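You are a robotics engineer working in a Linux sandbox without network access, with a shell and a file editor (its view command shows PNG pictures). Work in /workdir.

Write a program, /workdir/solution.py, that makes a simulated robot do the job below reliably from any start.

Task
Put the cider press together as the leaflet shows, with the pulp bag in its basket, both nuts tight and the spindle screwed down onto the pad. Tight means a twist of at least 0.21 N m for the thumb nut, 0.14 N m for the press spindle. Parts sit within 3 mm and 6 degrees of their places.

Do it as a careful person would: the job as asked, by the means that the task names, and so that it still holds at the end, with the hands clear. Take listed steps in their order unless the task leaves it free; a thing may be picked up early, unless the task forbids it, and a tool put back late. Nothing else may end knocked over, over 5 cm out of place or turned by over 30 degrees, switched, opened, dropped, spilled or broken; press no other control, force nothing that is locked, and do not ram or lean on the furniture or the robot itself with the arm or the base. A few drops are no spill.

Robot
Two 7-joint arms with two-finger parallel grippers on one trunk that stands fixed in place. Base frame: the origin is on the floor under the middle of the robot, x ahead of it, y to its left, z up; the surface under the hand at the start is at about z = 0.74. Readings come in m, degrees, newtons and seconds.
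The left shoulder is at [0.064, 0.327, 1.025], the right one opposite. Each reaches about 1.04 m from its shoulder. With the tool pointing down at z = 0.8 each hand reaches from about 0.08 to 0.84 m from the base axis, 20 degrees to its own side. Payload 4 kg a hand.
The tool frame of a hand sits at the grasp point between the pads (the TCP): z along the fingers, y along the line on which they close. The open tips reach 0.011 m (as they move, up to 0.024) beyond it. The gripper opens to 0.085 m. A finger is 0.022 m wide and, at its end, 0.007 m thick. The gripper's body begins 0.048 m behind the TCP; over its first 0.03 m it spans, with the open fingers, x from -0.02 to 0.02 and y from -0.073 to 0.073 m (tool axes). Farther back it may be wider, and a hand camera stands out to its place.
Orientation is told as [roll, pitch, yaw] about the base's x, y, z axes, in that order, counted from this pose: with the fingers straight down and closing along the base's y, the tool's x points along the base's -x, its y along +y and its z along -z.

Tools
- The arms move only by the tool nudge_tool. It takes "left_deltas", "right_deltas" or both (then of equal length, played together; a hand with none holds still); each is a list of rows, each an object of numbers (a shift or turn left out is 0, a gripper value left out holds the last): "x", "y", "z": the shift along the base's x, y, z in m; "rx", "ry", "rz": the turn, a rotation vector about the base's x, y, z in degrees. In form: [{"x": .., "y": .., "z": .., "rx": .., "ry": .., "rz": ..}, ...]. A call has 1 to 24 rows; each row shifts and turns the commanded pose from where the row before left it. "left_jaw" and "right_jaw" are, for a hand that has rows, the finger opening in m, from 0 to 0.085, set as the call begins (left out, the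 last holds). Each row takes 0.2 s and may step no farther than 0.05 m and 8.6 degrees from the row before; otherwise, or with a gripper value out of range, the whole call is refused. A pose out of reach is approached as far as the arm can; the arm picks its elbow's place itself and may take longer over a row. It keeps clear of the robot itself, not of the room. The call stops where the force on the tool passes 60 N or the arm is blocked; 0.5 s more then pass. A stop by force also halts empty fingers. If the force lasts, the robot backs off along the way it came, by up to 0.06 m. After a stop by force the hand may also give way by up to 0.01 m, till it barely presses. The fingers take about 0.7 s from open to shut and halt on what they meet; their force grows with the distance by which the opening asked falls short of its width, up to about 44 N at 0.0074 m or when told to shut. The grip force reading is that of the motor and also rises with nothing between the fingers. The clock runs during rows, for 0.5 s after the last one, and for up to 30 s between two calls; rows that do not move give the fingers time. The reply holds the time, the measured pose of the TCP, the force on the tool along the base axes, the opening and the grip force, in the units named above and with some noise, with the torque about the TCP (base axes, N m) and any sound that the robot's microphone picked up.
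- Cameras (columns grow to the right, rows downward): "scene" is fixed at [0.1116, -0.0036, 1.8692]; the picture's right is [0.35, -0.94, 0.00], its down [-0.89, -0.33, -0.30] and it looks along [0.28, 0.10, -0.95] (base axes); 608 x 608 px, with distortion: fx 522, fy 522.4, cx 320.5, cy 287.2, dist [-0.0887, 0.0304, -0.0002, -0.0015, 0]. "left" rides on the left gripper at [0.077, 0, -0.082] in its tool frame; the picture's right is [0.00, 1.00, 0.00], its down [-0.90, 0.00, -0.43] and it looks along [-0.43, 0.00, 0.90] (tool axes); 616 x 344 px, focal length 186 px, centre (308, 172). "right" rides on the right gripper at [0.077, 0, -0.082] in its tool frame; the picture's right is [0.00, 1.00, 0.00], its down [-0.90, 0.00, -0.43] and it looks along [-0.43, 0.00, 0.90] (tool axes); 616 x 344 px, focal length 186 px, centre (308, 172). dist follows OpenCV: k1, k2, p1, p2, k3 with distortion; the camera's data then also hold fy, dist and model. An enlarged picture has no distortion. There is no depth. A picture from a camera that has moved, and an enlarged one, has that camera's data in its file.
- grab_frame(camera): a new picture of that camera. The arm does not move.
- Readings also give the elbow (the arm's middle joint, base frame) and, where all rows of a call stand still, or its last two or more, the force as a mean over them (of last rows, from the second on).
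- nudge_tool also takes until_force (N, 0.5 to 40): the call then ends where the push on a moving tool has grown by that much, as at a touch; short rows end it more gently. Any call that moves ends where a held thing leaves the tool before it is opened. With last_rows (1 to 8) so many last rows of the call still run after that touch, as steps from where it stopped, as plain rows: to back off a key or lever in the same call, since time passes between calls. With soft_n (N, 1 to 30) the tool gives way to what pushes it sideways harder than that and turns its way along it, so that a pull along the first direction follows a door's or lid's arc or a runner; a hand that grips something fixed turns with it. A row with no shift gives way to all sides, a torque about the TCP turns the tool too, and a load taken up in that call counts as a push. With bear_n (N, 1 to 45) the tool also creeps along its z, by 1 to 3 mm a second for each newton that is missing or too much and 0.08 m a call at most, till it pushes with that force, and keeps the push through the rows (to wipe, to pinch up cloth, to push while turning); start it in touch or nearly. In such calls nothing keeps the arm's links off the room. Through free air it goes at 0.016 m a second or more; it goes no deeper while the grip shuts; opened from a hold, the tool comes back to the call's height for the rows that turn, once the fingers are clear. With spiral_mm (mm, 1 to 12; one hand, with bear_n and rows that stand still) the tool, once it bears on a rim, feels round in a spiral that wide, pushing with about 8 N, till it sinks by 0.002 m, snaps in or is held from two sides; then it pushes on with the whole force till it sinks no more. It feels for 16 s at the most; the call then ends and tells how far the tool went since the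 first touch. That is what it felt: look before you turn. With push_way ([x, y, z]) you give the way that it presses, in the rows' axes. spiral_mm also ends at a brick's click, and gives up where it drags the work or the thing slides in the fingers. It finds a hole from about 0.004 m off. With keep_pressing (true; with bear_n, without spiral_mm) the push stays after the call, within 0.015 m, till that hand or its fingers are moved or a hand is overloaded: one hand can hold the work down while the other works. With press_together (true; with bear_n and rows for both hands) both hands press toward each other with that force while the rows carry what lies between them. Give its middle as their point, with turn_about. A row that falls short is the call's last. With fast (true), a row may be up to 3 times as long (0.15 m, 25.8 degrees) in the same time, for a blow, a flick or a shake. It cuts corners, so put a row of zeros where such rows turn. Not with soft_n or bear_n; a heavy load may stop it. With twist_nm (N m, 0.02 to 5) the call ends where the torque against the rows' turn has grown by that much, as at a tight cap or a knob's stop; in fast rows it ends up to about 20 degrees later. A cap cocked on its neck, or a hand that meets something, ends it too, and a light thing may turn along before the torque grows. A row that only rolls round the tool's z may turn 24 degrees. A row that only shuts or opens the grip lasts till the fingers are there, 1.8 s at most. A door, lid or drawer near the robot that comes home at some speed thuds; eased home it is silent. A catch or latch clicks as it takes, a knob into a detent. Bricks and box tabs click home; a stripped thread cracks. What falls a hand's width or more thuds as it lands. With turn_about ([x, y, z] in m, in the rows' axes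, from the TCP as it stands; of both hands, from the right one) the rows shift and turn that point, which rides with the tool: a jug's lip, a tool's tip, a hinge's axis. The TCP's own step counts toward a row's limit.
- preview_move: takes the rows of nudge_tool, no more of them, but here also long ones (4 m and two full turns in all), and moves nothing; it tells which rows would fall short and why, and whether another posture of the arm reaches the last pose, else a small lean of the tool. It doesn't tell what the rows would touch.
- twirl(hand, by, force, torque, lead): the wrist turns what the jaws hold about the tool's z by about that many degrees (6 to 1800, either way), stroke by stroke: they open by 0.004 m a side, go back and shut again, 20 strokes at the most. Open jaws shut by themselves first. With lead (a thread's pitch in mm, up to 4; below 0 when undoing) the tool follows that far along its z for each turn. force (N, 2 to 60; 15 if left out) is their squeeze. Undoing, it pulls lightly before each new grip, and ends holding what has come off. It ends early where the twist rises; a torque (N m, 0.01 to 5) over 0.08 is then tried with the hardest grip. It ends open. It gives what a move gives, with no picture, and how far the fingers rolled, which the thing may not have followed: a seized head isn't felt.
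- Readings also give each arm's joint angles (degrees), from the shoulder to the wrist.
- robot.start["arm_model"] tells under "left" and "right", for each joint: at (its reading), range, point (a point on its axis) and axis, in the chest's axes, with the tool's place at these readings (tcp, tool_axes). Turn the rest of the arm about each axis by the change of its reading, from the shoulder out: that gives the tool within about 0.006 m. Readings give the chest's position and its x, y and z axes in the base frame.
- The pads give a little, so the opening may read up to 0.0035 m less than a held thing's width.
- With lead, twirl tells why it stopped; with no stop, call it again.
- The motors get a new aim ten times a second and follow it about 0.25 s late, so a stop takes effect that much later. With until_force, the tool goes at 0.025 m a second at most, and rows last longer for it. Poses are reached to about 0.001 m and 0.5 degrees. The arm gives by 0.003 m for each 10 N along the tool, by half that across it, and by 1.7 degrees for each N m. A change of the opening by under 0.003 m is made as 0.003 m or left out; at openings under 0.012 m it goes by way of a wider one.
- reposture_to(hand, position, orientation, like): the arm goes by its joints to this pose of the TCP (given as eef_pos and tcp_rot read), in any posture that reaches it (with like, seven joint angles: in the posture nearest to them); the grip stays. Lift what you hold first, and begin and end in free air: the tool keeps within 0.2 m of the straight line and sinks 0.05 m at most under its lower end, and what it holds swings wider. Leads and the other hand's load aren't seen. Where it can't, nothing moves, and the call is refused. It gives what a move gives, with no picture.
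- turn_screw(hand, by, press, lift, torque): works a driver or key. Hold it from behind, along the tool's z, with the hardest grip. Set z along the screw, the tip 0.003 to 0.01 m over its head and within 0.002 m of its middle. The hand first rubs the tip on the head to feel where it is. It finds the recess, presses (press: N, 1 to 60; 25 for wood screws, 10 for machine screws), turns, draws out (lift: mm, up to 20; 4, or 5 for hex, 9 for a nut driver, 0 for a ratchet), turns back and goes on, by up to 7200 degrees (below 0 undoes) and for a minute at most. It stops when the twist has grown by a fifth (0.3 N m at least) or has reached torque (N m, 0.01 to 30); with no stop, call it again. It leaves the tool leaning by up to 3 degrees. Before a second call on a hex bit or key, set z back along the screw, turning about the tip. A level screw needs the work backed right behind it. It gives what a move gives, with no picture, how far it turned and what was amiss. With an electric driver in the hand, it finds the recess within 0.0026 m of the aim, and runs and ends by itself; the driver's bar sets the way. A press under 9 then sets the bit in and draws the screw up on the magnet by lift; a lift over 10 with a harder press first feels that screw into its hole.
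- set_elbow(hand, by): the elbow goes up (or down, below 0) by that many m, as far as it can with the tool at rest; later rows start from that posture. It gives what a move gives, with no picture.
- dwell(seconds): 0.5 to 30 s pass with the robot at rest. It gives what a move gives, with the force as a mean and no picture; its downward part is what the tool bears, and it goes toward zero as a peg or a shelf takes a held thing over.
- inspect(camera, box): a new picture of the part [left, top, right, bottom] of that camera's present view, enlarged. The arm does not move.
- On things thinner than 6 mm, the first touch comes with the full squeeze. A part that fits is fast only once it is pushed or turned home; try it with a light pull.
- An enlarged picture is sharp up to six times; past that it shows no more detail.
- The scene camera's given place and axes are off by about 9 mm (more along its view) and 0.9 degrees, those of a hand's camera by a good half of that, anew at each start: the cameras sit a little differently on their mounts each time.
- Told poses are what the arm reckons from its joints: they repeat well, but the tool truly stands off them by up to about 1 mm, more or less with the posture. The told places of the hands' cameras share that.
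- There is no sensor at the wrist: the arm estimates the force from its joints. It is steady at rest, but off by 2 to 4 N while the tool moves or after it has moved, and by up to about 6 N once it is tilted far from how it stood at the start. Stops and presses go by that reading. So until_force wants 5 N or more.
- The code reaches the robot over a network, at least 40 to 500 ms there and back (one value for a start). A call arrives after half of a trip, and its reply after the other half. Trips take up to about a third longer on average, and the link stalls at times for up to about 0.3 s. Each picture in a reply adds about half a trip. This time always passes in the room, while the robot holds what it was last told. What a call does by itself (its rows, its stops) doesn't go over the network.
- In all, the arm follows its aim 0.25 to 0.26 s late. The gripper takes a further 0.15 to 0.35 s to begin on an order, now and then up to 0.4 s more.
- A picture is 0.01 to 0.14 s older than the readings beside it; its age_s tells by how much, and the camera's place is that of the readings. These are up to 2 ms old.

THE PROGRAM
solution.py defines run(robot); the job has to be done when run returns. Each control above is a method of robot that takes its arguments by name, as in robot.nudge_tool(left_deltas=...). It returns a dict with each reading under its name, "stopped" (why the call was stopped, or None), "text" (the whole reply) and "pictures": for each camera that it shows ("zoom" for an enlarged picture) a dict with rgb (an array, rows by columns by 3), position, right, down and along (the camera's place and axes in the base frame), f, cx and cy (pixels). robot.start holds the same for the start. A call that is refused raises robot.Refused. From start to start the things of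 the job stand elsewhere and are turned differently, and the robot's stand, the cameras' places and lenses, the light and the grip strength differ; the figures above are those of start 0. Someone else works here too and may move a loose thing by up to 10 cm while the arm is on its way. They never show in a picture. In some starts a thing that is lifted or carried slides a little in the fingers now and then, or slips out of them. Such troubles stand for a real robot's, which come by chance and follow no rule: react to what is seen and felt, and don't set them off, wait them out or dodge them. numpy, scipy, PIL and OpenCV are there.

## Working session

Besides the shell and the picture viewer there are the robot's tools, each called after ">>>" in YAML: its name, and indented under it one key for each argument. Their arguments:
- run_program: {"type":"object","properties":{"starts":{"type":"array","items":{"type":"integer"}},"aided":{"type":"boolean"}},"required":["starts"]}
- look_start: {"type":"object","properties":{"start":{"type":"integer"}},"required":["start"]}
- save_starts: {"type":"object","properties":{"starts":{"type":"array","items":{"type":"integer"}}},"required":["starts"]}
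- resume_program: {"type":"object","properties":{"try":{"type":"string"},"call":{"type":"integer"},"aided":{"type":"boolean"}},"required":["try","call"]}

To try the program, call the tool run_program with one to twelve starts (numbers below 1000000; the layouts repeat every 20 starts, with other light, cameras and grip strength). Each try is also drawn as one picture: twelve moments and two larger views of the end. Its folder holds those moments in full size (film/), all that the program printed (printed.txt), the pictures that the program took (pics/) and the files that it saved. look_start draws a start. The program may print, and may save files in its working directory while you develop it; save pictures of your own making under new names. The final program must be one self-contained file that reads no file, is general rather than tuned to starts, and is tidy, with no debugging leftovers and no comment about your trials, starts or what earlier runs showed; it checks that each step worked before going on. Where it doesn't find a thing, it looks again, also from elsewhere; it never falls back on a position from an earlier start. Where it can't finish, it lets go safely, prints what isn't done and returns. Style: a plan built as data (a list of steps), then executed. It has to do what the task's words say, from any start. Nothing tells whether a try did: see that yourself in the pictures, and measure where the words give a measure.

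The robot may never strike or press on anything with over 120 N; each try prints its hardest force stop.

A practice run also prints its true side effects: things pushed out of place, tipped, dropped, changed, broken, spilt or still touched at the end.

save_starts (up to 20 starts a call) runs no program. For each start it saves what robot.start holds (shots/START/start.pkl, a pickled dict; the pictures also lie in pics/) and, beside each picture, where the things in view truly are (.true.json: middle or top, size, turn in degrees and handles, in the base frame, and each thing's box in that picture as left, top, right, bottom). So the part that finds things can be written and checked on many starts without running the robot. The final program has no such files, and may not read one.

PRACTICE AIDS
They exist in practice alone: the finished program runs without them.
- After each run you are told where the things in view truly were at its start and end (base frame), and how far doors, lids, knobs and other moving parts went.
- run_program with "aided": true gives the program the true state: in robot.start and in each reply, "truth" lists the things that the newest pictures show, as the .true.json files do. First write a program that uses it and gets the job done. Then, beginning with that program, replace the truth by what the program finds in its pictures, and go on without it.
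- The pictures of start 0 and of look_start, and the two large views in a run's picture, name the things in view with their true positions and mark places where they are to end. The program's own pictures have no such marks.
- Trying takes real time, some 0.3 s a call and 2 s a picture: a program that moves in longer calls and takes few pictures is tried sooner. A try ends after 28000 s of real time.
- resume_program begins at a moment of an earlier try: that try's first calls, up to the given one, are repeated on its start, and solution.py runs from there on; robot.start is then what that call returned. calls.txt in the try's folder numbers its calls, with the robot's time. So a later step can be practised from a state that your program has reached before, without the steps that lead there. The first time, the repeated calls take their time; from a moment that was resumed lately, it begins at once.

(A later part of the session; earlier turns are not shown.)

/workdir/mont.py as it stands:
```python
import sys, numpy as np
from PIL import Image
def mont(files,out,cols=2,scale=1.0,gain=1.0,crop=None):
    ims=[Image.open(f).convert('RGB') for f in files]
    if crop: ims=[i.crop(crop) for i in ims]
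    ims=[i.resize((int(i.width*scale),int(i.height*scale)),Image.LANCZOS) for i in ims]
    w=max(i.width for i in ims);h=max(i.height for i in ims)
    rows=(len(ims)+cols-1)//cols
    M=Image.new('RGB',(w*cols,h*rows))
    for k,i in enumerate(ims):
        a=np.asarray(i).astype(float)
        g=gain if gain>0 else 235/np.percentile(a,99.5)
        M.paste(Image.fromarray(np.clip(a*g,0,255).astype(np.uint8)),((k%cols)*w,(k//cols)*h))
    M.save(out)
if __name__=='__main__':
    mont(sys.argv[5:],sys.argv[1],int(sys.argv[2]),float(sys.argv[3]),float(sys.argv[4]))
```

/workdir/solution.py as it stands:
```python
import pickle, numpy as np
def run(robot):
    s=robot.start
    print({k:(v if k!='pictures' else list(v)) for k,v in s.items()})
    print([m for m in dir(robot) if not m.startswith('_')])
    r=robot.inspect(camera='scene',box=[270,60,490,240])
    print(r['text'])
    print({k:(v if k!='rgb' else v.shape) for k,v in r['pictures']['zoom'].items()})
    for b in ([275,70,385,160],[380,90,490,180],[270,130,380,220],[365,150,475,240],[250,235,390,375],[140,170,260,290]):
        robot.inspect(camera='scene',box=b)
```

View /workdir/tmp/a.png

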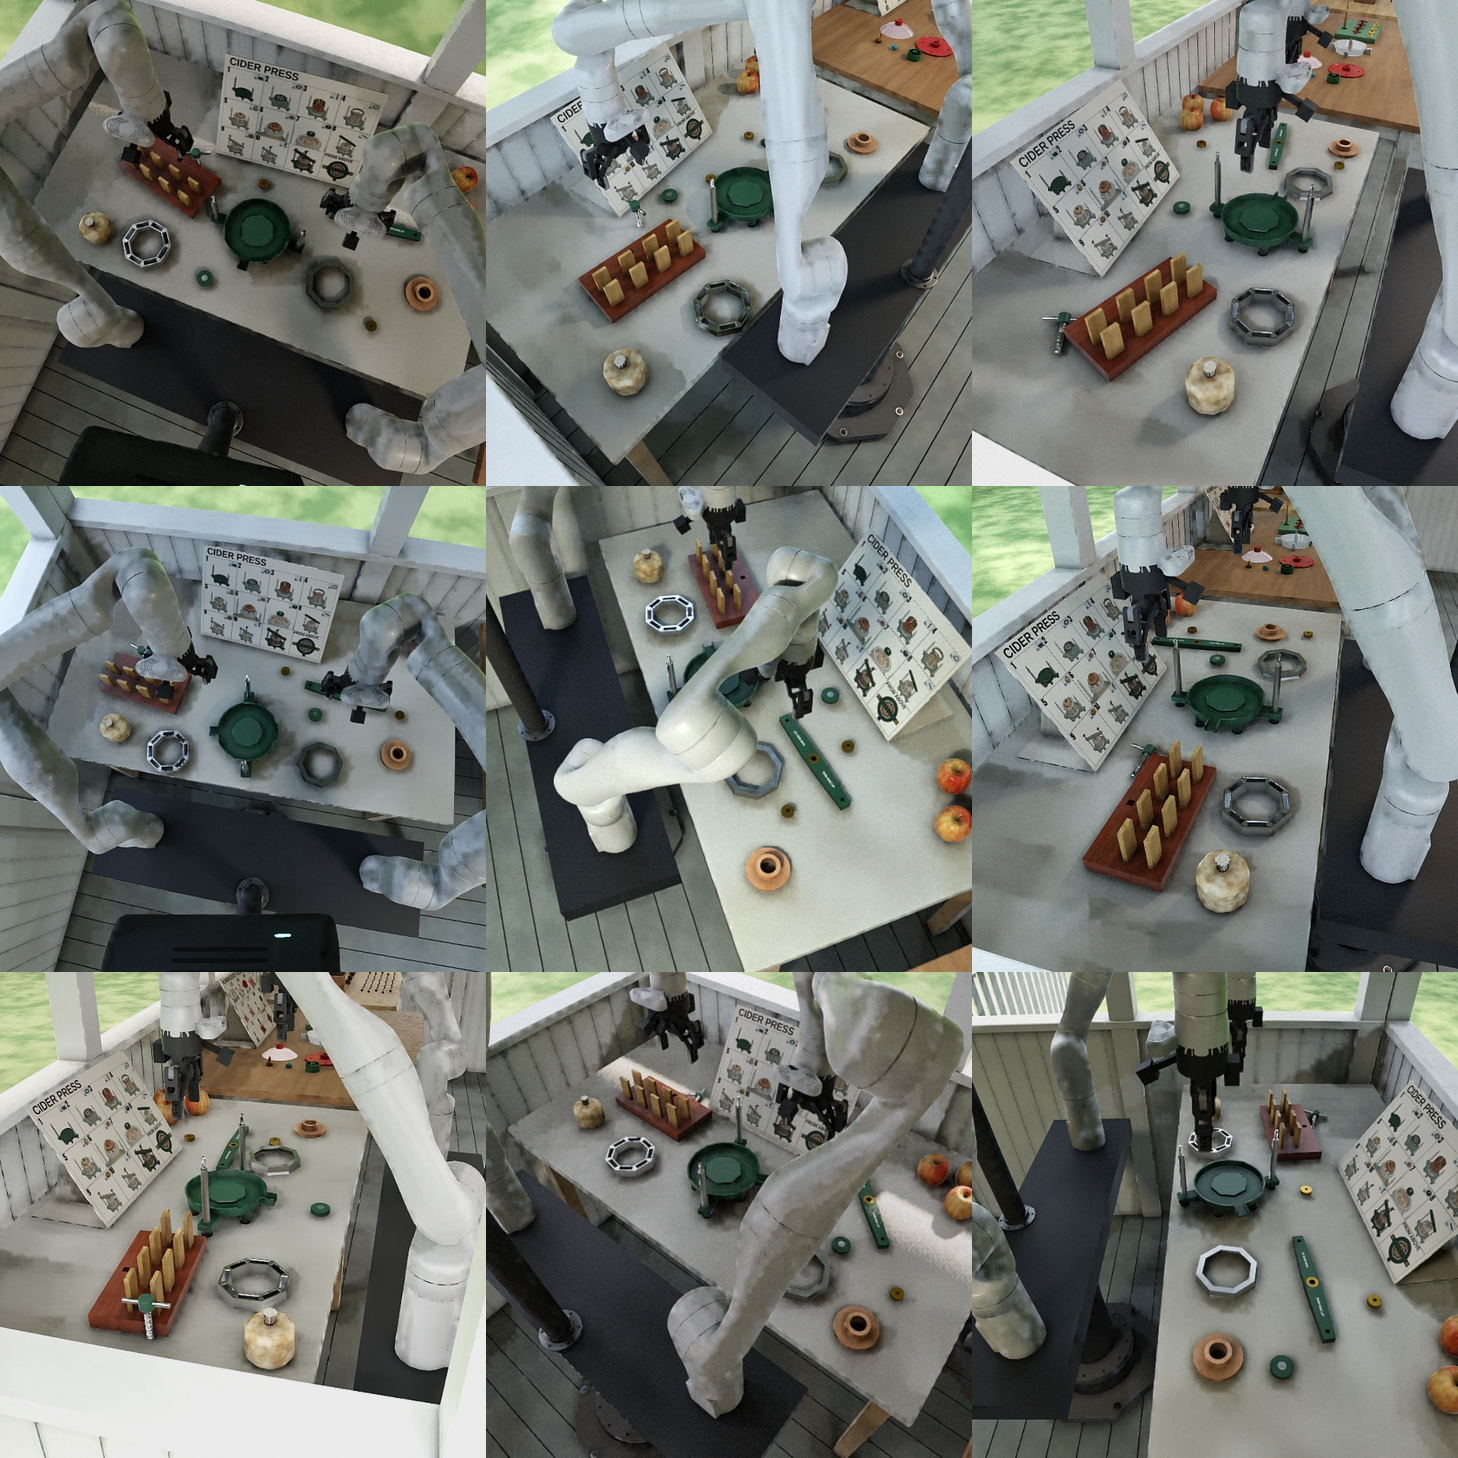

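View /workdir/tmp/b.png

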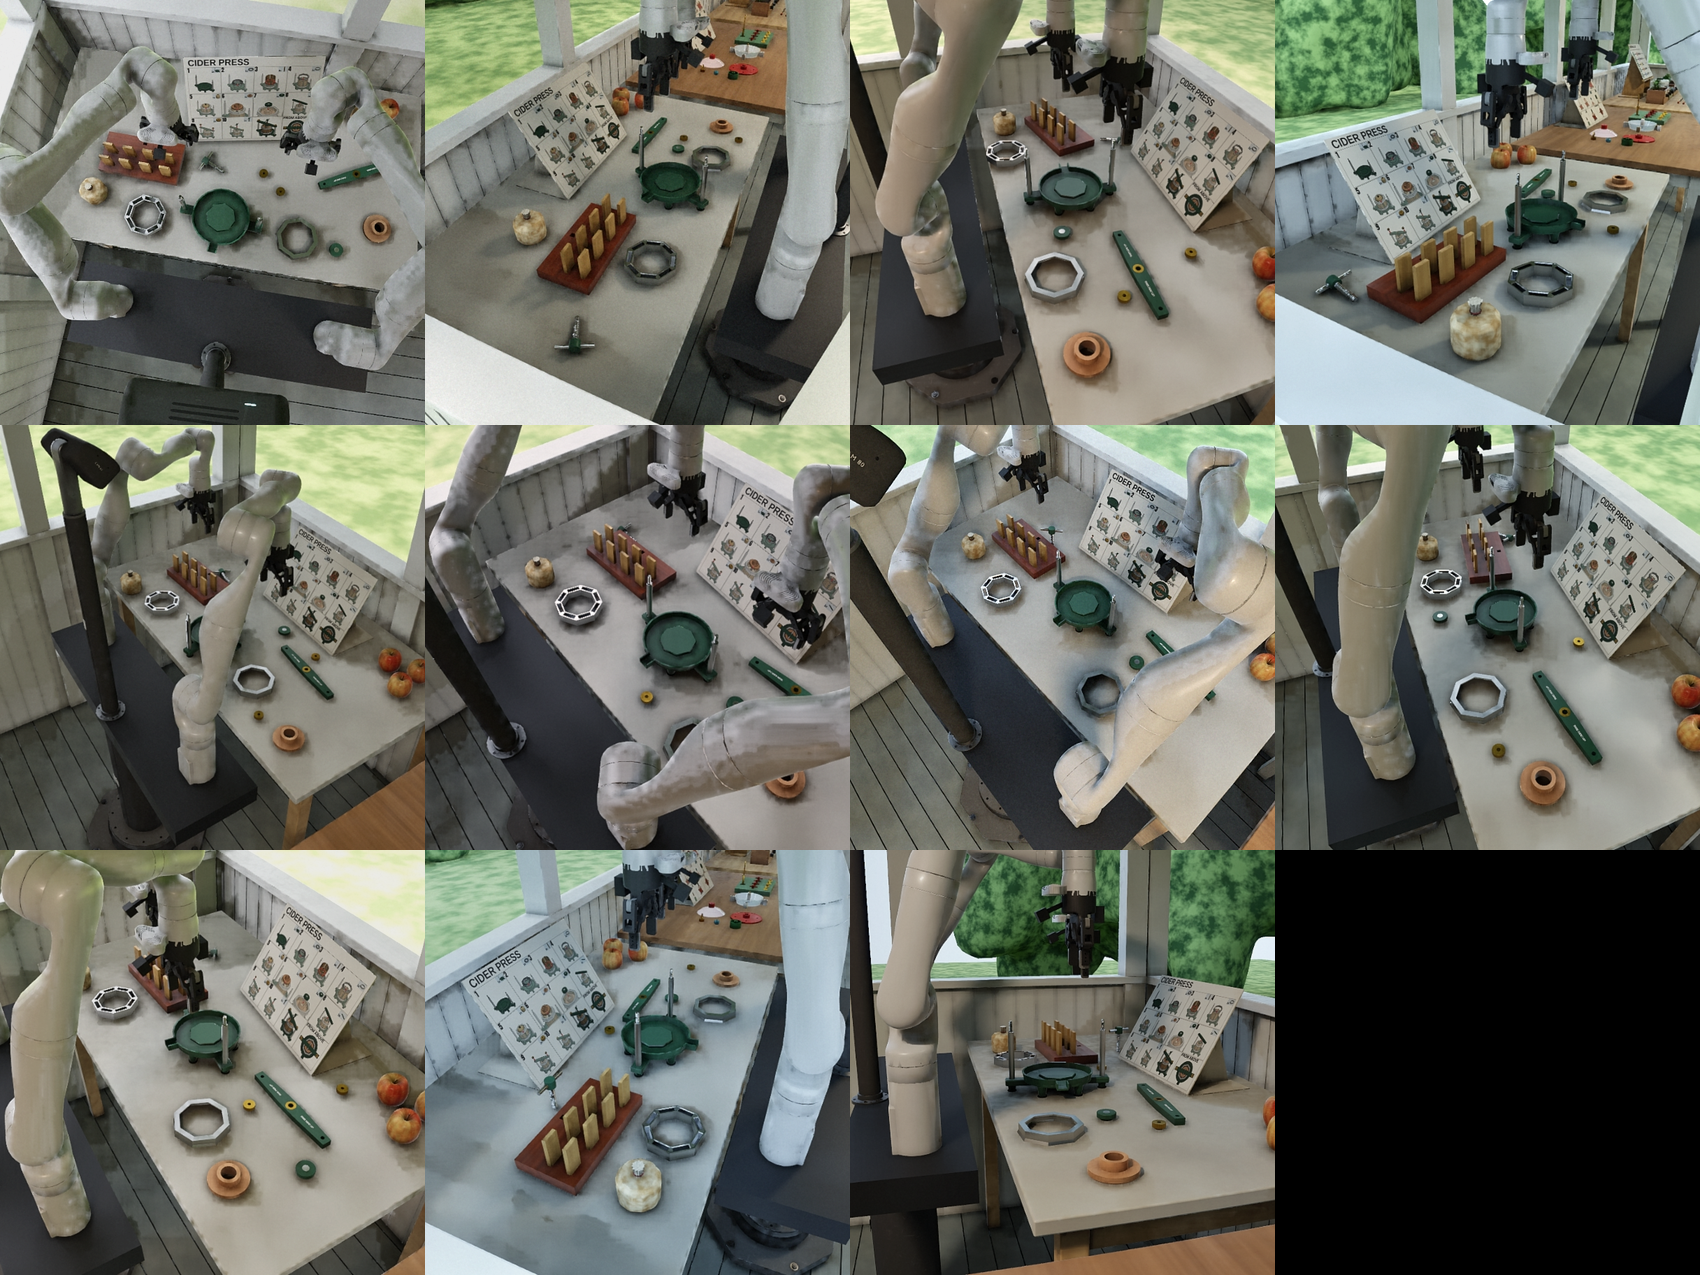

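```bash
cd /workdir; cat > explib.py <<'E'
import numpy as np, json, pickle, time
from scipy.spatial.transform import Rotation as Rot
R0=np.diag([-1.,1.,-1.])
def rpy2R(rpy): return Rot.from_euler('xyz',rpy,degrees=True).as_matrix()@R0
def R2rpy(R): return Rot.from_matrix(R@R0.T).as_euler('xyz',degrees=True)
class Bot:
    def __init__(s,robot):
        s.r=robot; s.last=dict(robot.start); s.cmd={h:s.pose(h) for h in('left','right')}
    def pose(s,h): return np.array(s.last[h+'_eef_pos'],float), rpy2R(s.last[h+'_tcp_rot'])
    def call(s,name,**k):
        r=getattr(s.r,name)(**k); s.last.update(r); return r
    def rows(s,h,p,R,step=0.045,ang=8.0,n=None):
        p0,Ra=s.pose(h)
        d=np.array(p)-p0; rv=Rot.from_matrix(R@Ra.T).as_rotvec(degrees=True)
        n=n or int(max(1,np.ceil(np.linalg.norm(d)/step),np.ceil(np.linalg.norm(rv)/ang)))
        return [dict(x=d[0]/n,y=d[1]/n,z=d[2]/n,rx=rv[0]/n,ry=rv[1]/n,rz=rv[2]/n) for i in range(n)]
    def go(s,h,p,rpy=None,jaw=None,step=0.045,**k):
        R=s.pose(h)[1] if rpy is None else (rpy2R(rpy) if np.ndim(rpy)==1 else rpy)
        rows=s.rows(h,p,R,step)
        while rows:
            kk=dict(k); kk[h+'_deltas']=rows[:24]; rows=rows[24:]
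            if jaw is not None: kk[h+'_jaw']=jaw
            r=s.call('nudge_tool',**kk)
            if r['stopped']: print('STOP',r['stopped']); break
        return r
    def zoom(s,cam,P,mag=6):
        pic=s.call('grab_frame',camera=cam)['pictures'][cam]
        d=np.array(P)-pic['position']; z=d@pic['along']
        u=pic['cx']+pic['f']*(d@pic['right'])/z; v=pic['cy']+pic['f']*(d@pic['down'])/z
        H,W=pic['rgb'].shape[:2]; w=W/mag/2; h=H/mag/2
        u=np.clip(u,w,W-w); v=np.clip(v,h,H-h)
        return s.call('inspect',camera=cam,box=[int(u-w),int(v-h),int(u+w),int(v+h)])
E
cat > body.py <<'E'
def run(robot):
    b=Bot(robot)
    t=time.time()
    r=b.go('left',[0.62,0.34,1.0],[0,0,0])
    print(time.time()-t, r['text'], list(r.get('pictures',{})), [k for k in r])
    r=b.go('right',[0.45,-0.2,1.0],[0,0,0])
    for P,m in (([0.6,0.33,0.78],3),([0.6,0.1,0.75],6)):
        r=b.zoom('left',P,m); print(r['text'],r.get('truth'), r['pictures']['zoom']['rgb'].shape)
    for box in ([200,50,300,150],[200,50,250,100],[0,0,616,344],[0,0,308,172],[200,0,300,344]):
        r=robot.inspect(camera='left',box=box); z=r['pictures']['zoom']; print(box,r['text'],{k:(v if k!='rgb' else v.shape) for k,v in z.items()})
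    print(robot.preview_move(left_deltas=[dict(x=0.4,z=-0.2)]))
E
cat explib.py body.py > solution.py
```

```text
(no output)
```

>>> run_program:
  starts: [0]
  aided: true

```text
start 0: the program ran to its end; ended at 4 s after 12 calls; force stops 0; side effects: none; picture: runs/003_start0/film.png
truly, at the start (base frame, m): press base middle [0.413, 0.1, 0.831], turned -90.0 degrees; pocket ring middle [0.286, 0.373, 0.752], turned -76.0 degrees; stave middle [0.481, 0.507, 0.792], turned -104.0 degrees; stave middle [0.465, 0.444, 0.792], turned -104.0 degrees; stave middle [0.449, 0.38, 0.792], turned -104.0 degrees; stave middle [0.432, 0.316, 0.792], turned -104.0 degrees; stave middle [0.525, 0.496, 0.792], turned -104.0 degrees; stave middle [0.509, 0.432, 0.792], turned -104.0 degrees; stave middle [0.492, 0.368, 0.792], turned -104.0 degrees; stave middle [0.476, 0.305, 0.792], turned -104.0 degrees; top hoop middle [0.364, -0.138, 0.75], turned -96.0 degrees; pulp bag middle [0.273, 0.518, 0.784], turned 0.0 degrees; pressing plate middle [0.43, -0.383, 0.755], turned 52.0 degrees; pressure pad middle [0.256, 0.187, 0.748], turned -144.0 degrees; cross beam middle [0.571, -0.203, 0.748], turned -84.0 degrees; thumb nut middle [0.297, -0.275, 0.747], turned -77.0 degrees
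truly, at the end (base frame, m): press base middle [0.413, 0.1, 0.831], turned -90.0 degrees; pocket ring middle [0.286, 0.373, 0.752], turned -76.0 degrees; stave middle [0.481, 0.507, 0.792], turned -104.0 degrees; stave middle [0.465, 0.444, 0.792], turned -104.0 degrees; stave middle [0.449, 0.38, 0.792], turned -104.0 degrees; stave middle [0.432, 0.316, 0.792], turned -104.0 degrees; stave middle [0.525, 0.496, 0.792], turned -104.0 degrees; stave middle [0.509, 0.432, 0.792], turned -104.0 degrees; stave middle [0.492, 0.368, 0.792], turned -104.0 degrees; stave middle [0.476, 0.305, 0.792], turned -104.0 degrees; top hoop middle [0.364, -0.138, 0.75], turned -96.0 degrees; pulp bag middle [0.273, 0.518, 0.784], turned 0.0 degrees; pressing plate middle [0.43, -0.383, 0.755], turned 52.0 degrees; pressure pad middle [0.256, 0.187, 0.748], turned -144.0 degrees; cross beam middle [0.571, -0.203, 0.748], turned -84.0 degrees; thumb nut middle [0.297, -0.275, 0.747], turned -77.0 degrees
s; no clear posture reaches the last pose from here)', 'left hand would fall short': 'row 1 (row 1: joint 7 at its end (1 is at the shoulder); short by 0.291 m and 0.0 degrees; no clear posture reaches the last pose from here)', 'truth': [{'name': 'press base', 'centre': [0.413, 0.1, 0.831], 'size': [0.27, 0.207, 0.182], 'yaw': -90.0, 'tilt': 0, 'foot_top_z': [0.74, 0.922]}, {'name': 'pocket ring', 'centre': [0.286, 0.373, 0.752], 'size': [0.135, 0.135, 0.024], 'yaw': -76.0, 'tilt': 0, 'foot_top_z': [0.74, 0.764]}, {'name': 'stave', 'centre': [0.481, 0.507, 0.792], 'size': [0.033, 0.009, 0.092], 'yaw': -104.0, 'tilt': 0, 'foot_top_z': [0.746, 0.838]}, {'name': 'stave', 'centre': [0.465, 0.444, 0.792], 'size': [0.033, 0.009, 0.092], 'yaw': -104.0, 'tilt': 0, 'foot_top_z': [0.746, 0.838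]}, {'name': 'stave', 'centre': [0.449, 0.38, 0.792], 'size': [0.033, 0.009, 0.092], 'yaw': -104.0, 'tilt': 0, 'foot_top_z': [0.746, 0.838]}, {'name': 'stave', 'centre': [0.432, 0.316, 0.792], 'size': [0.033, 0.009, 0.092], 'yaw': -104.0, 'tilt': 0, 'foot_top_z': [0.746, 0.838]}, {'name': 'stave', 'centre': [0.525, 0.496, 0.792], 'size': [0.033, 0.009, 0.092], 'yaw': -104.0, 'tilt': 0, 'foot_top_z': [0.746, 0.838]}, {'name': 'stave', 'centre': [0.509, 0.432, 0.792], 'size': [0.033, 0.009, 0.092], 'yaw': -104.0, 'tilt': 0, 'foot_top_z': [0.746, 0.838]}, {'name': 'stave', 'centre': [0.492, 0.368, 0.792], 'size': [0.033, 0.009, 0.092], 'yaw': -104.0, 'tilt': 0, 'foot_top_z': [0.746, 0.838]}, {'name': 'stave', 'centre': [0.476, 0.305, 0.792], 'size': [0.033, 0.009, 0.092], 'yaw': -104.0, 'tilt': 0, 'foot_top_z': [0.746, 0.838]}, {'name': 'top hoop', 'centre': [0.364, -0.138, 0.75], 'size': [0.142, 0.142, 0.021], 'yaw': -96.0, 'tilt': 0, 'foot_top_z': [0.74, 0.761]}, {'name': 'pulp bag', 'centre': [0.273, 0.518, 0.784], 'size': [0.081, 0.081, 0.088], 'yaw': 0.0, 'tilt': 0, 'foot_top_z': [0.74, 0.828]}, {'name': 'pressing plate', 'centre': [0.43, -0.383, 0.755], 'size': [0.092, 0.092, 0.03], 'yaw': 52.0, 'tilt': 0, 'foot_top_z': [0.74, 0.77]}, {'name': 'pressure pad', 'centre': [0.256, 0.187, 0.748], 'size': [0.044, 0.044, 0.016], 'yaw': -144.0, 'tilt': 0, 'foot_top_z': [0.74, 0.756]}, {'name': 'cross beam', 'centre': [0.571, -0.203, 0.748], 'size': [0.268, 0.034, 0.016], 'yaw': -84.0, 'tilt': 0, 'foot_top_z': [0.74, 0.756]}, {'name': 'thumb nut', 'centre': [0.297, -0.275, 0.747], 'size': [0.029, 0.029, 0.014], 'yaw': -77.0, 'tilt': 0, 'foot_top_z': [0.74, 0.754]}], 'pictures': {}}
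```

```bash
cd /workdir; cut -c1-420 runs/003_start0/printed.txt; ls runs/003_start0/pics; cat runs/003_start0/calls.txt
```

```text
1.1021676063537598 time_s: 2.3
left_eef_pos: [0.6202, 0.3397, 1.0008]
left_tcp_rot: [0.0, 0.0, 0.1]
left_ft_force: [1.7, -0.4, -0.6]
left_wrist_torque: [0.12, 0.3, -0.07]
left_gripper_width: 0.0851
left_gripper_force: 0.0
left_joint angles: [147.1, -58.4, 93.8, 64.7, 59.6, 99.9, 146.4]
left_elbow: [0.3651, 0.513, 1.2511]
right_eef_pos: [0.4488, -0.1005, 1.0335]
right_tcp_rot: [0.0, 0.0, 0.0]
right_ft_force: [-1.9, -0.3, -0.5]
right_wrist_torque: [-0.06, -0.26, -0.01]
right_gripper_width: 0.0851
right_gripper_force: 0.0
right_joint angles: [10.3, 23.3, -30.2, 82.8, 11.8, 77.0, 138.9]
right_elbow: [0.2219, -0.307, 1.4119]
left joints allow a turn about the tool's z of: [30.0, -350.0]
chest position: [0.0002, 0.0, 1.0249]
chest axes: [[1.0, 0.0, 0.0], [0.0, 1.0, 0.0], [0.0, 0.0, 1.0]] [] ['stopped', 'text', 'time_s', 'left_eef_pos', 'left_tcp_rot', 'left_ft_force', 'left_wrist_torque', 'left_gripper_width', 'left_gripper_force', 'left_joint angles', 'left_elbow', 'right_eef_pos', 'right_tcp_rot', 'right_ft_force', 'right_wrist_torque', 'right_gripper_width', 'right_gripper_force', 'right_joint angles', 'right_elbow', "left joints allo
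2.99 times; it has an f, cx and cy of its own [{'name': 'press base', 'centre': [0.413, 0.1, 0.831], 'size': [0.27, 0.207, 0.182], 'yaw': -90.0, 'tilt': 0, 'foot_top_z': [0.74, 0.922]}, {'name': 'pocket ring', 'centre': [0.286, 0.373, 0.752], 'size': [0.135, 0.135, 0.024], 'yaw': -76.0, 'tilt': 0, 'foot_top_z': [0.74, 0.764]}, {'name': 'stave', 'centre': [0.481, 0.507, 0.792], 'size': [0.033, 0.009, 0.092], 'yaw': -1
6.04 times; it has an f, cx and cy of its own [{'name': 'press base', 'centre': [0.413, 0.1, 0.831], 'size': [0.27, 0.207, 0.182], 'yaw': -90.0, 'tilt': 0, 'foot_top_z': [0.74, 0.922]}, {'name': 'pocket ring', 'centre': [0.286, 0.373, 0.752], 'size': [0.135, 0.135, 0.024], 'yaw': -76.0, 'tilt': 0, 'foot_top_z': [0.74, 0.764]}, {'name': 'stave', 'centre': [0.481, 0.507, 0.792], 'size': [0.033, 0.009, 0.092], 'yaw': -1
[200, 50, 300, 150] 3.44 times; it has an f, cx and cy of its own {'position': array([0.5434, 0.3403, 1.0817]), 'right': array([-0.0036,  1.    , -0.0014]), 'down': array([0.9028, 0.0038, 0.4299]), 'along': array([ 4.299e-01,  3.000e-04, -9.028e-01]), 'f': 638.2, 'cx': 507.5, 'cy': 419.7, 'age_s': 0.019, 'rgb': (344, 616, 3)}
[200, 50, 250, 100] 6.88 times; it has an f, cx and cy of its own {'position': array([0.5434, 0.3404, 1.0817]), 'right': array([-0.0036,  1.    , -0.0013]), 'down': array([0.9028, 0.0038, 0.4299]), 'along': array([ 4.299e-01,  3.000e-04, -9.028e-01]), 'f': 1276.4, 'cx': 879.0, 'cy': 839.4, 'age_s': 0.043, 'rgb': (344, 616, 3)}
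[0, 0, 616, 344] 1.00 times; it has an f, cx and cy of its own {'position': array([0.5434, 0.3403, 1.0817]), 'right': array([-0.0036,  1.    , -0.0014]), 'down': array([0.9028, 0.0038, 0.43  ]), 'along': array([ 4.300e-01,  3.000e-04, -9.028e-01]), 'f': 185.5, 'cx': 308.0, 'cy': 172.0, 'age_s': 0.033, 'rgb': (344, 616, 3)}
[0, 0, 308, 172] 2.00 times; it has an f, cx and cy of its own {'position': array([0.5434, 0.3404, 1.0817]), 'right': array([-0.0036,  1.    , -0.0013]), 'down': array([0.9028, 0.0038, 0.43  ]), 'along': array([ 4.300e-01,  3.000e-04, -9.028e-01]), 'f': 371.0, 'cx': 616.0, 'cy': 344.0, 'age_s': 0.023, 'rgb': (344, 616, 3)}
[200, 0, 300, 344] 1.00 times; it has an f, cx and cy of its own {'position': array([0.5434, 0.3404, 1.0817]), 'right': array([-0.0036,  1.    , -0.0013]), 'down': array([0.9028, 0.0039, 0.43  ]), 'along': array([ 4.300e-01,  4.000e-04, -9.028e-01]), 'f': 185.5, 'cx': 308.0, 'cy': 172.0, 'age_s': 0.014, 'rgb': (344, 616, 3)}
{'stopped': None, 'text': 'left hand would fall short: row 1 (row 1: joint 7 at its end (1 is at the shoulder); short by 0.291 m and 0.0 degrees; no clear posture reaches the last pose from here)', 'left hand would fall short': 'row 1 (row 1: joint 7 at its end (1 is at the shoulder); short by 0.291 m and 0.0 degrees; no clear posture reaches the last pose from here)', 'truth': [{'name': 'press base', 'centre': [0.41
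000_left.json
000_left.png
000_right.json
000_right.png
000_scene.json
000_scene.png
003_left.json
003_left.png
004_zoom.json
004_zoom.png
005_left.json
005_left.png
006_zoom.json
006_zoom.png
007_zoom.json
007_zoom.png
008_zoom.json
008_zoom.png
009_zoom.json
009_zoom.png
010_zoom.json
010_zoom.png
011_zoom.json
011_zoom.png
1 2.3 s nudge_tool
2 3.5 s nudge_tool
3 3.5 s grab_frame
4 3.6 s inspect
5 3.7 s grab_frame
6 3.8 s inspect
7 3.9 s inspect
8 4.0 s inspect
9 4.1 s inspect
10 4.2 s inspect
11 4.3 s inspect
12 4.4 s preview_move
```

```bash
cd /workdir; python3 mont.py tmp/a.png 2 1 0 runs/003_start0/pics/00{3_left,4_zoom,6_zoom,7_zoom}.png; python3 - <<'E'
import pickle,numpy as np
for i in range(20):
    s=pickle.load(open(f'shots/{i}/start.pkl','rb'))
    print(i,s['left_joint angles'],s['right_joint angles'],s['left_tcp_rot'],s['right_tcp_rot'],s['pictures']['left']['f'],s['pictures']['right']['f'],s['pictures']['left']['rgb'].shape, [k for k in s['pictures']['left'] if k in('dist','fy')])
E
```

```text
0 [125.6, -42.0, 74.6, 88.9, 41.0, 101.1, 133.5] [10.3, 23.3, -30.2, 82.9, 11.8, 77.0, 138.9] [0.0, 0.0, 0.1] [0.0, 0.0, 0.0] 185.5 185.5 (344, 616, 3) []
1 [32.9, 27.8, 60.8, 90.3, -24.7, 76.5, -149.1] [-2.7, 31.7, -40.6, 75.3, 20.1, 80.1, 143.1] [0.0, 0.0, 0.0] [0.2, 0.0, 0.1] 185.5 185.5 (344, 616, 3) []
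2 [0.6, 21.3, -38.4, 86.0, 13.4, 77.3, 139.9] [-21.2, 29.4, -56.9, 81.7, 24.5, 81.9, 144.4] [0.0, 0.0, 0.0] [0.0, -0.1, 0.0] 185.5 185.5 (344, 616, 3) []
3 [-39.2, 32.3, -95.5, 86.8, 32.3, 95.6, 126.2] [-3.8, 19.8, -41.6, 86.0, 13.2, 79.1, 141.3] [0.0, 0.0, 0.0] [0.1, -0.1, -0.1] 185.5 185.5 (344, 616, 3) []
4 [16.2, 22.3, -22.6, 79.6, 8.5, 79.7, 141.3] [-45.7, 39.0, -87.8, 93.1, 39.1, 86.1, 135.4] [0.0, 0.0, 0.0] [0.0, 0.0, 0.0] 185.5 185.5 (344, 616, 3) []
5 [-6.5, 29.5, -40.2, 79.8, 19.0, 77.5, 145.8] [-44.9, 35.6, -85.8, 89.2, 35.6, 88.1, 138.9] [0.0, 0.0, 0.1] [0.0, -0.1, 0.1] 185.5 185.5 (344, 616, 3) []
6 [15.8, 35.5, -24.3, 63.3, 14.0, 83.9, 142.4] [-38.5, 26.4, -86.3, 87.3, 26.4, 90.7, 133.0] [0.0, 0.0, 0.0] [0.0, -0.1, 0.0] 185.5 185.5 (344, 616, 3) []
7 [-3.4, 30.6, -40.0, 75.3, 19.3, 80.8, 144.4] [-18.5, 33.1, -57.0, 84.1, 27.9, 77.9, 139.9] [0.0, -0.1, 0.1] [0.0, 0.0, 0.0] 185.5 185.5 (344, 616, 3) []
8 [-15.6, 27.2, -48.5, 79.2, 20.1, 82.4, 147.6] [-13.5, 17.7, -51.0, 80.6, 13.6, 88.1, 143.4] [-0.1, 0.0, 0.1] [0.1, 0.0, 0.0] 185.5 185.5 (344, 616, 3) []
9 [-9.8, 26.6, -39.3, 82.6, 16.9, 76.7, 149.6] [-1.6, 32.3, -40.3, 74.7, 20.4, 80.1, 142.5] [-0.1, 0.0, 0.1] [0.1, -0.1, 0.1] 185.5 185.5 (344, 616, 3) []
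10 [-0.6, 11.2, -27.0, 82.7, 5.0, 87.3, 153.8] [-16.6, 29.8, -51.8, 82.1, 23.4, 79.2, 144.2] [0.0, 0.1, 0.0] [0.0, -0.1, 0.0] 185.5 185.5 (344, 616, 3) []
11 [14.3, 22.9, -24.8, 82.7, 9.6, 76.6, 140.5] [-46.6, 30.3, -83.4, 83.4, 30.0, 92.2, 145.6] [0.0, 0.1, 0.0] [0.2, 0.0, 0.0] 185.5 185.5 (344, 616, 3) []
12 [-11.4, 31.2, -48.6, 80.2, 23.3, 78.9, 142.6] [-22.4, 31.7, -63.3, 78.6, 28.2, 86.3, 141.1] [0.0, 0.0, 0.0] [0.0, -0.1, 0.1] 185.5 185.5 (344, 616, 3) []
13 [40.0, 25.4, 66.9, 86.9, -23.5, 83.1, -152.3] [6.4, 20.0, -32.5, 77.2, 10.6, 85.9, 142.0] [0.0, 0.0, 0.0] [0.0, 0.0, 0.0] 185.5 185.5 (344, 616, 3) []
14 [12.4, 35.8, -29.1, 65.9, 16.7, 82.3, 140.9] [-41.5, 39.7, -84.6, 92.9, 39.8, 84.2, 133.8] [0.0, 0.0, 0.0] [0.0, -0.1, 0.1] 185.5 185.5 (344, 616, 3) []
15 [33.5, 33.3, 70.3, 89.0, -31.7, 80.1, -140.6] [-5.7, 32.0, -45.4, 74.5, 22.4, 82.4, 141.8] [0.0, -0.1, -0.1] [0.0, 0.0, 0.0] 185.5 185.5 (344, 616, 3) []
16 [-9.8, 12.9, -38.8, 86.9, 8.1, 83.0, 150.7] [-5.3, 18.2, -41.8, 84.1, 12.1, 82.3, 143.4] [0.0, 0.0, 0.1] [0.1, 0.0, 0.0] 185.5 185.5 (344, 616, 3) []
17 [3.0, 32.2, -34.0, 74.2, 17.7, 78.8, 143.7] [-12.2, 17.1, -46.5, 88.9, 12.6, 79.3, 144.7] [0.0, 0.1, 0.1] [0.0, 0.0, 0.1] 185.5 185.5 (344, 616, 3) []
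18 [1.9, 12.5, -25.3, 86.4, 5.4, 82.3, 152.5] [-12.5, 29.8, -46.9, 82.2, 21.8, 77.4, 144.7] [0.0, 0.0, 0.0] [0.0, 0.0, 0.0] 185.5 185.5 (344, 616, 3) []
19 [0.8, 30.3, -34.1, 75.1, 16.7, 79.6, 145.7] [-13.9, 15.4, -46.2, 87.5, 11.1, 81.9, 147.0] [0.0, 0.0, 0.0] [0.0, 0.0, -0.1] 185.5 185.5 (344, 616, 3) []
```

View /workdir/tmp/a.png

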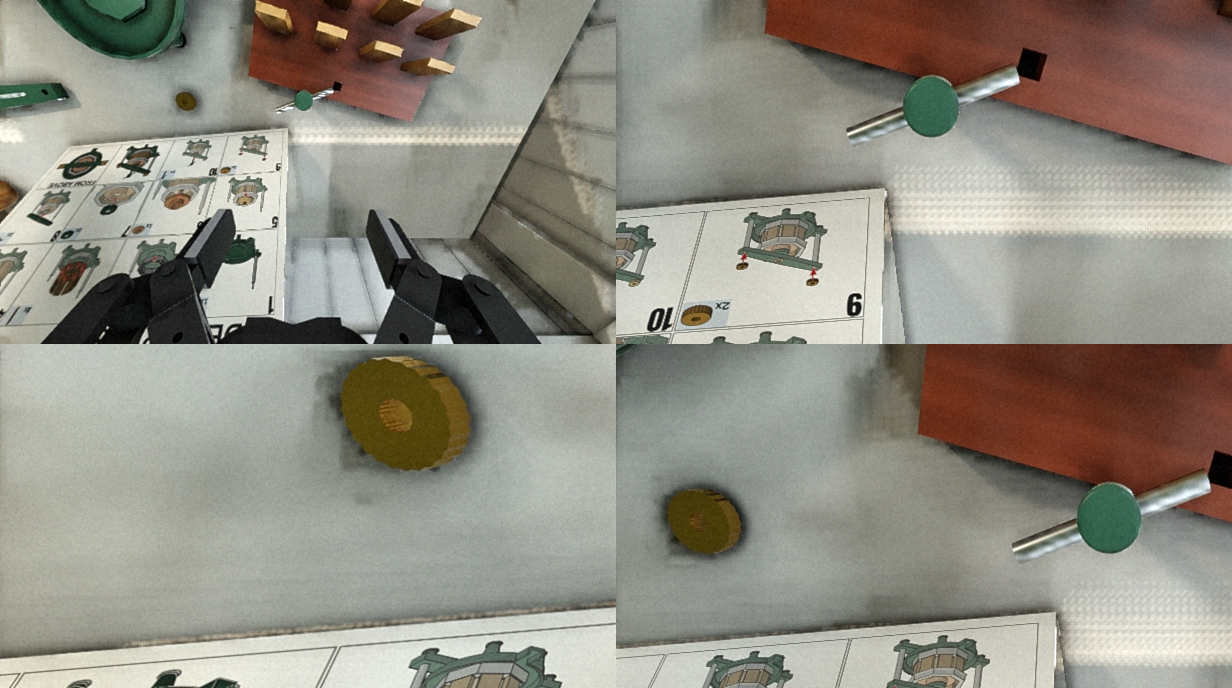

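```bash
cd /workdir; python3 - <<'E'
from mont import mont
mont([f'shots/{i}/pics/000_left.png' for i in range(20)],'tmp/a.png',3,1.0,0,crop=(60,0,616,250))
E
```

```text
(no output)
```

View /workdir/tmp/a.png

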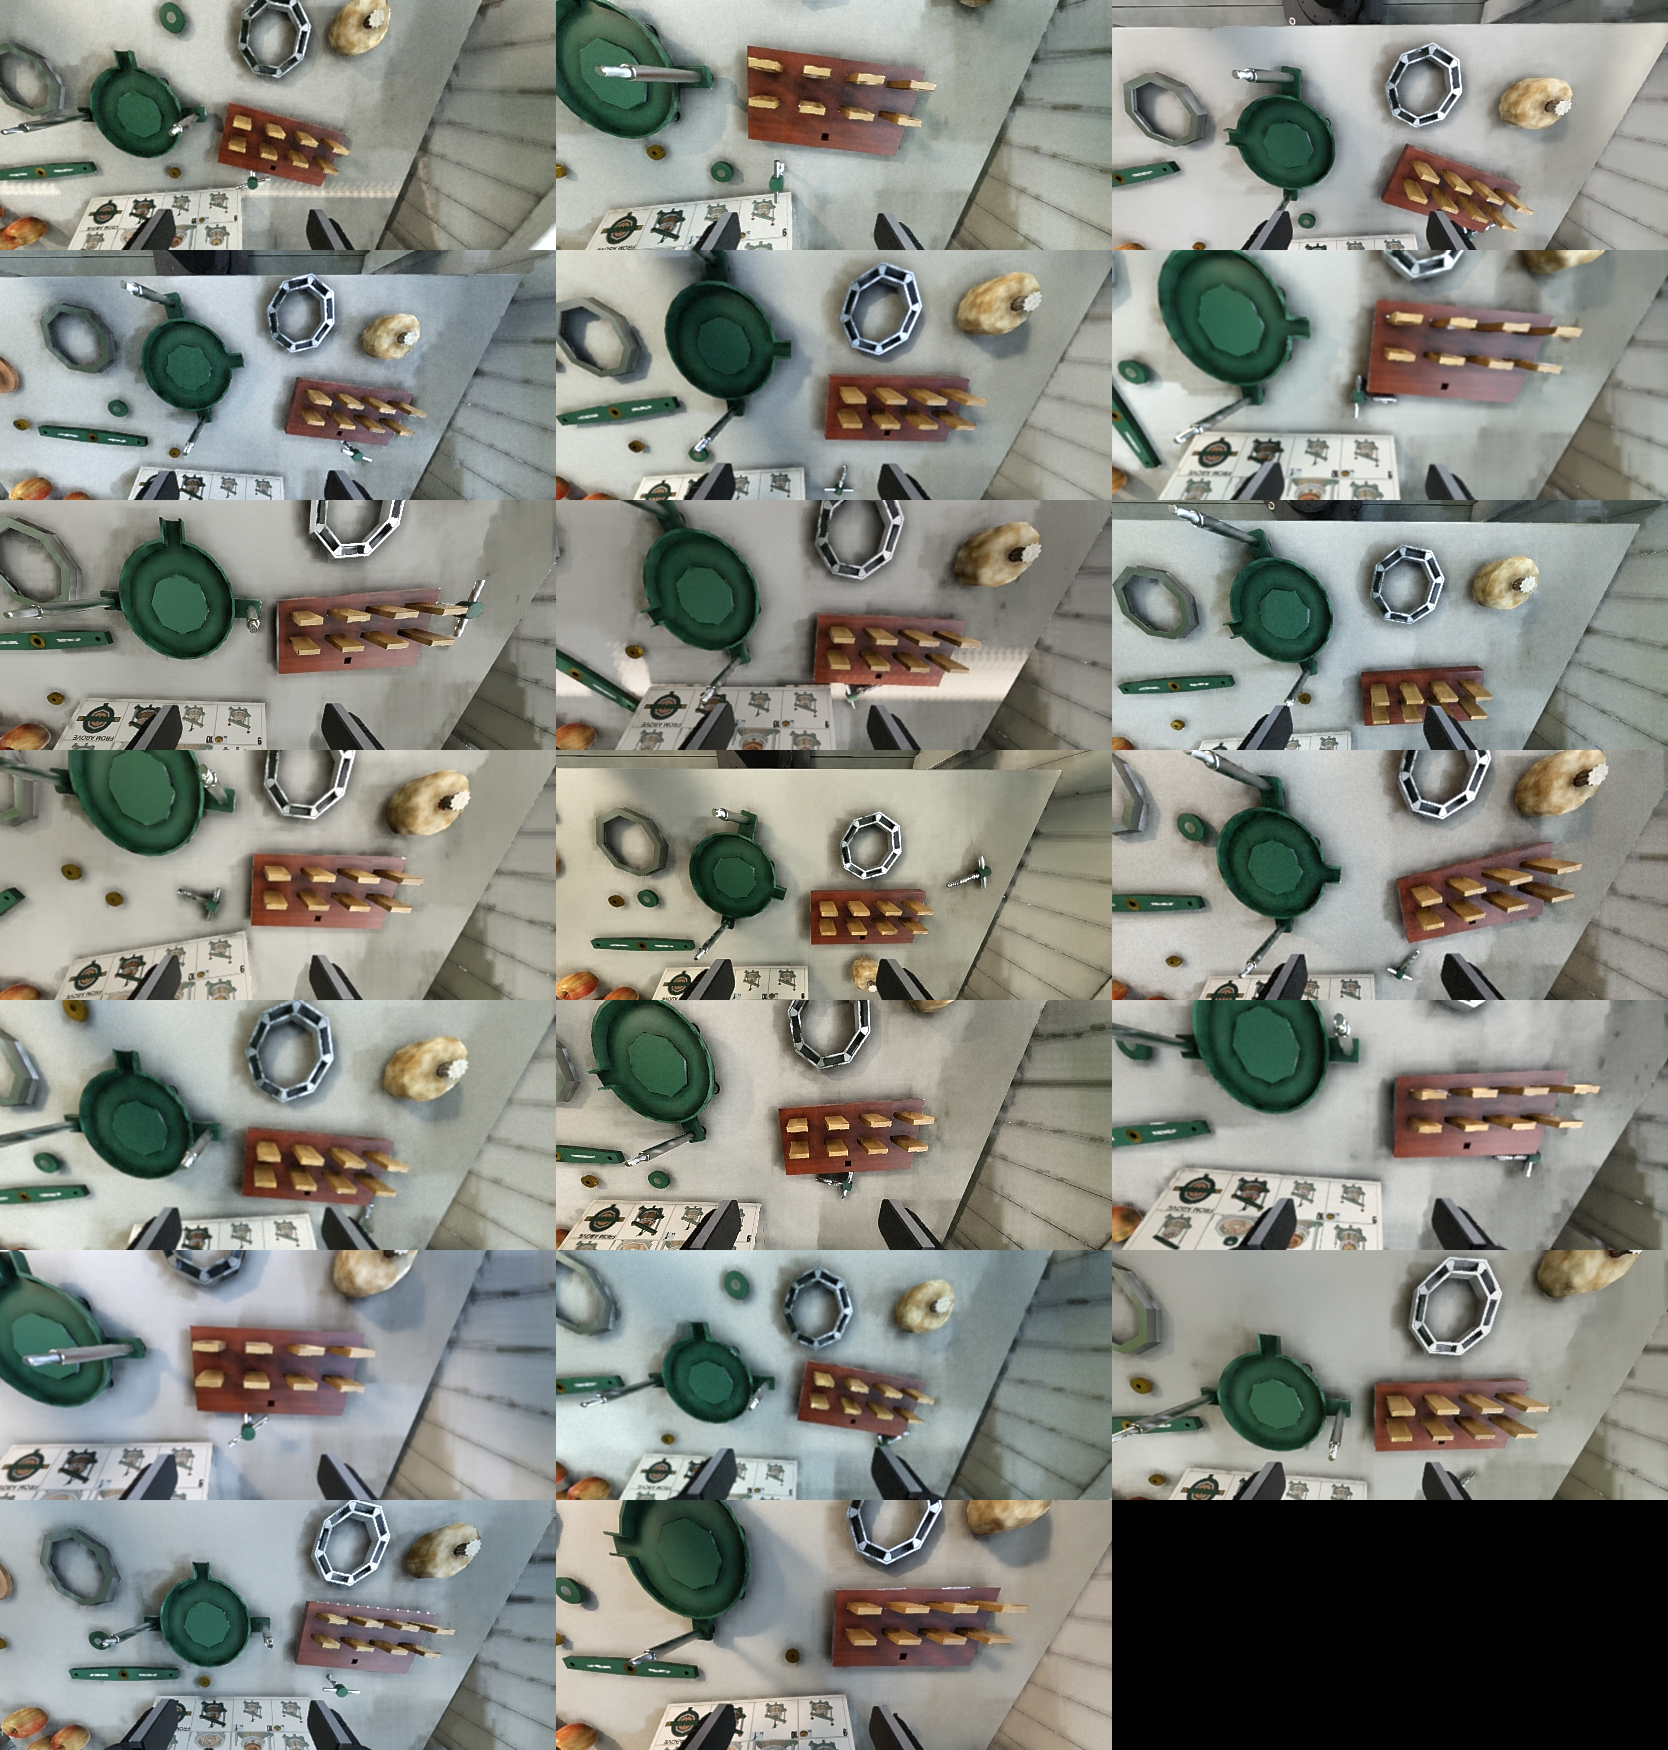

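```bash
cd /workdir; python3 - <<'E'
import json
for i in range(20):
    for c in ('scene','left','right'):
        T=json.load(open(f'shots/{i}/pics/000_{c}.true.json'))['things']
        o=[t for t in T if t['name'] not in ('stave','press base','pocket ring','top hoop','pulp bag','pressing plate','pressure pad','cross beam','thumb nut')]
        if o: print(i,c,len(T),o)
names=set()
for i in range(20):
    for c in ('scene','left','right'):
        for t in json.load(open(f'shots/{i}/pics/000_{c}.true.json'))['things']:
            names.add((t['name'],tuple(t['size']),t['tilt'],tuple(t['foot_top_z'])))
for n in sorted(names): print(n)
E
```

```text
('cross beam', (0.268, 0.034, 0.016), 0, (0.74, 0.756))
('pocket ring', (0.135, 0.135, 0.024), 0, (0.74, 0.764))
('press base', (0.27, 0.207, 0.182), 0, (0.74, 0.922))
('pressing plate', (0.092, 0.092, 0.03), 0, (0.74, 0.77))
('pressure pad', (0.044, 0.044, 0.016), 0, (0.74, 0.756))
('pulp bag', (0.081, 0.081, 0.088), 0, (0.74, 0.828))
('stave', (0.033, 0.009, 0.092), 0, (0.746, 0.838))
('thumb nut', (0.029, 0.029, 0.014), 0, (0.74, 0.754))
('top hoop', (0.142, 0.142, 0.021), 0, (0.74, 0.761))
```

```bash
cd /workdir; python3 -c "
import cv2,scipy,numpy;print(cv2.__version__,scipy.__version__,numpy.__version__,hasattr(cv2,'SIFT_create'))"; pip list 2>/dev/null | head -30
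cat >> explib.py <<'E'
CAMP=np.array([0.077,0,-0.082]); CAMR=np.array([[0,1,0],[-0.9025,0,-0.4307],[-0.4307,0,0.9025]]).T
def aim(b,h,P,size):
    p,R=b.pose(h); C=p+R@CAMP; A=R@CAMR
    d=A.T@(np.array(P)-C); u=308+185.5*d[0]/d[2]; v=172+185.5*d[1]/d[2]
    hh=max(29,min(172,185.5*size/2/d[2])); w=hh*616/344
    u=np.clip(u,w,616-w); v=np.clip(v,hh,344-hh)
    return b.call('inspect',camera=h,box=[int(u-w),int(v-hh),int(u+w),int(v+hh)])
LOG=[]
def shot(b,h,P,size,tag):
    r=aim(b,h,P,size); p,R=b.pose(h)
    LOG.append(dict(tag=tag,hand=h,pic=r['pictures']['zoom'],p=p,R=R,q=b.last[h+'_joint angles'],w=b.last[h+'_gripper_width']))
    pickle.dump(LOG,open('log.pkl','wb'))
def over(b,h,P,z,yaw,back=0.0,rp=(0,0)):
    R=rpy2R([rp[0],rp[1],yaw]); c=R@CAMP; x=rpy2R([0,0,yaw])[:,0]
    T=np.array([P[0]-c[0]+back*x[0],P[1]-c[1]+back*x[1],z])
    r=b.go(h,T,R); b.call('dwell',seconds=0.5)
    e=np.linalg.norm(b.pose(h)[0]-T)
    print(h,T.round(3),yaw,'err',round(e,4),b.last[h+'_tcp_rot'],b.last[h+'_joint angles'])
E
cat > body.py <<'E'
def run(robot):
    b=Bot(robot)
    B=[0.413,0.1,0.78]
    b.go('right',[0.45,-0.3,1.03],[0,0,0])
    b.go('left',[0.44,0.3,1.0],[0,0,0])
    for yaw,back,z in ((0,0,0.97),(0,0.1,0.97),(60,0.08,0.97),(120,0.08,0.97),(180,0.1,0.97),(90,0.0,1.1)):
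        over(b,'left',B,z,yaw,back); shot(b,'left',B,0.22,'base'); shot(b,'left',B,0.6,'wide')
    P=[0.286,0.373,0.755]
    over(b,'left',P,0.97,0)
    for yaw,back,z in ((0,0,0.87),(0,0.1,0.87),(90,0.08,0.87)):
        over(b,'left',P,z,yaw,back); shot(b,'left',P,0.15,'ring')
    P=[0.273,0.518,0.785]
    for yaw,back,z in ((0,0,0.88),(90,0.2,0.88)):
        over(b,'left',P,z,yaw,back); shot(b,'left',P,0.12,'bag')
    P=[0.48,0.41,0.79]
    for yaw,back,z in ((0,0,0.9),(0,0.15,0.88)):
        over(b,'left',P,z,yaw,back); shot(b,'left',P,0.2,'rack');shot(b,'left',[0.449,0.38,0.83],0.03,'stave')
    b.go('left',[0.44,0.4,1.0],[0,0,0])
    b.go('right',[0.45,-0.2,1.0],[0,0,0])
    for yaw,back,z in ((0,0,0.97),(0,0.1,0.97),(60,0.08,0.97),(120,0.08,0.97),(180,0.1,0.97),(90,0.0,1.1)):
        over(b,'right',B,z,yaw,back); shot(b,'right',B,0.22,'base'); shot(b,'right',B,0.6,'wide')
    over(b,'right',[0.36,-0.2],0.97,0)
    for tag,P,s in (('hoop',[0.364,-0.138,0.75],0.16),('plate',[0.43,-0.383,0.755],0.11),('nut',[0.297,-0.275,0.747],0.04),('beam',[0.571,-0.203,0.748],0.16)):
        for yaw,back,z in ((0,0,0.83),(0,0.12,0.83)):
            over(b,'right',P,z,yaw,back); shot(b,'right',P,s,tag)
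E
cat explib.py body.py > solution.py
```

```text
4.12.0 1.16.1 2.3.5 True
```

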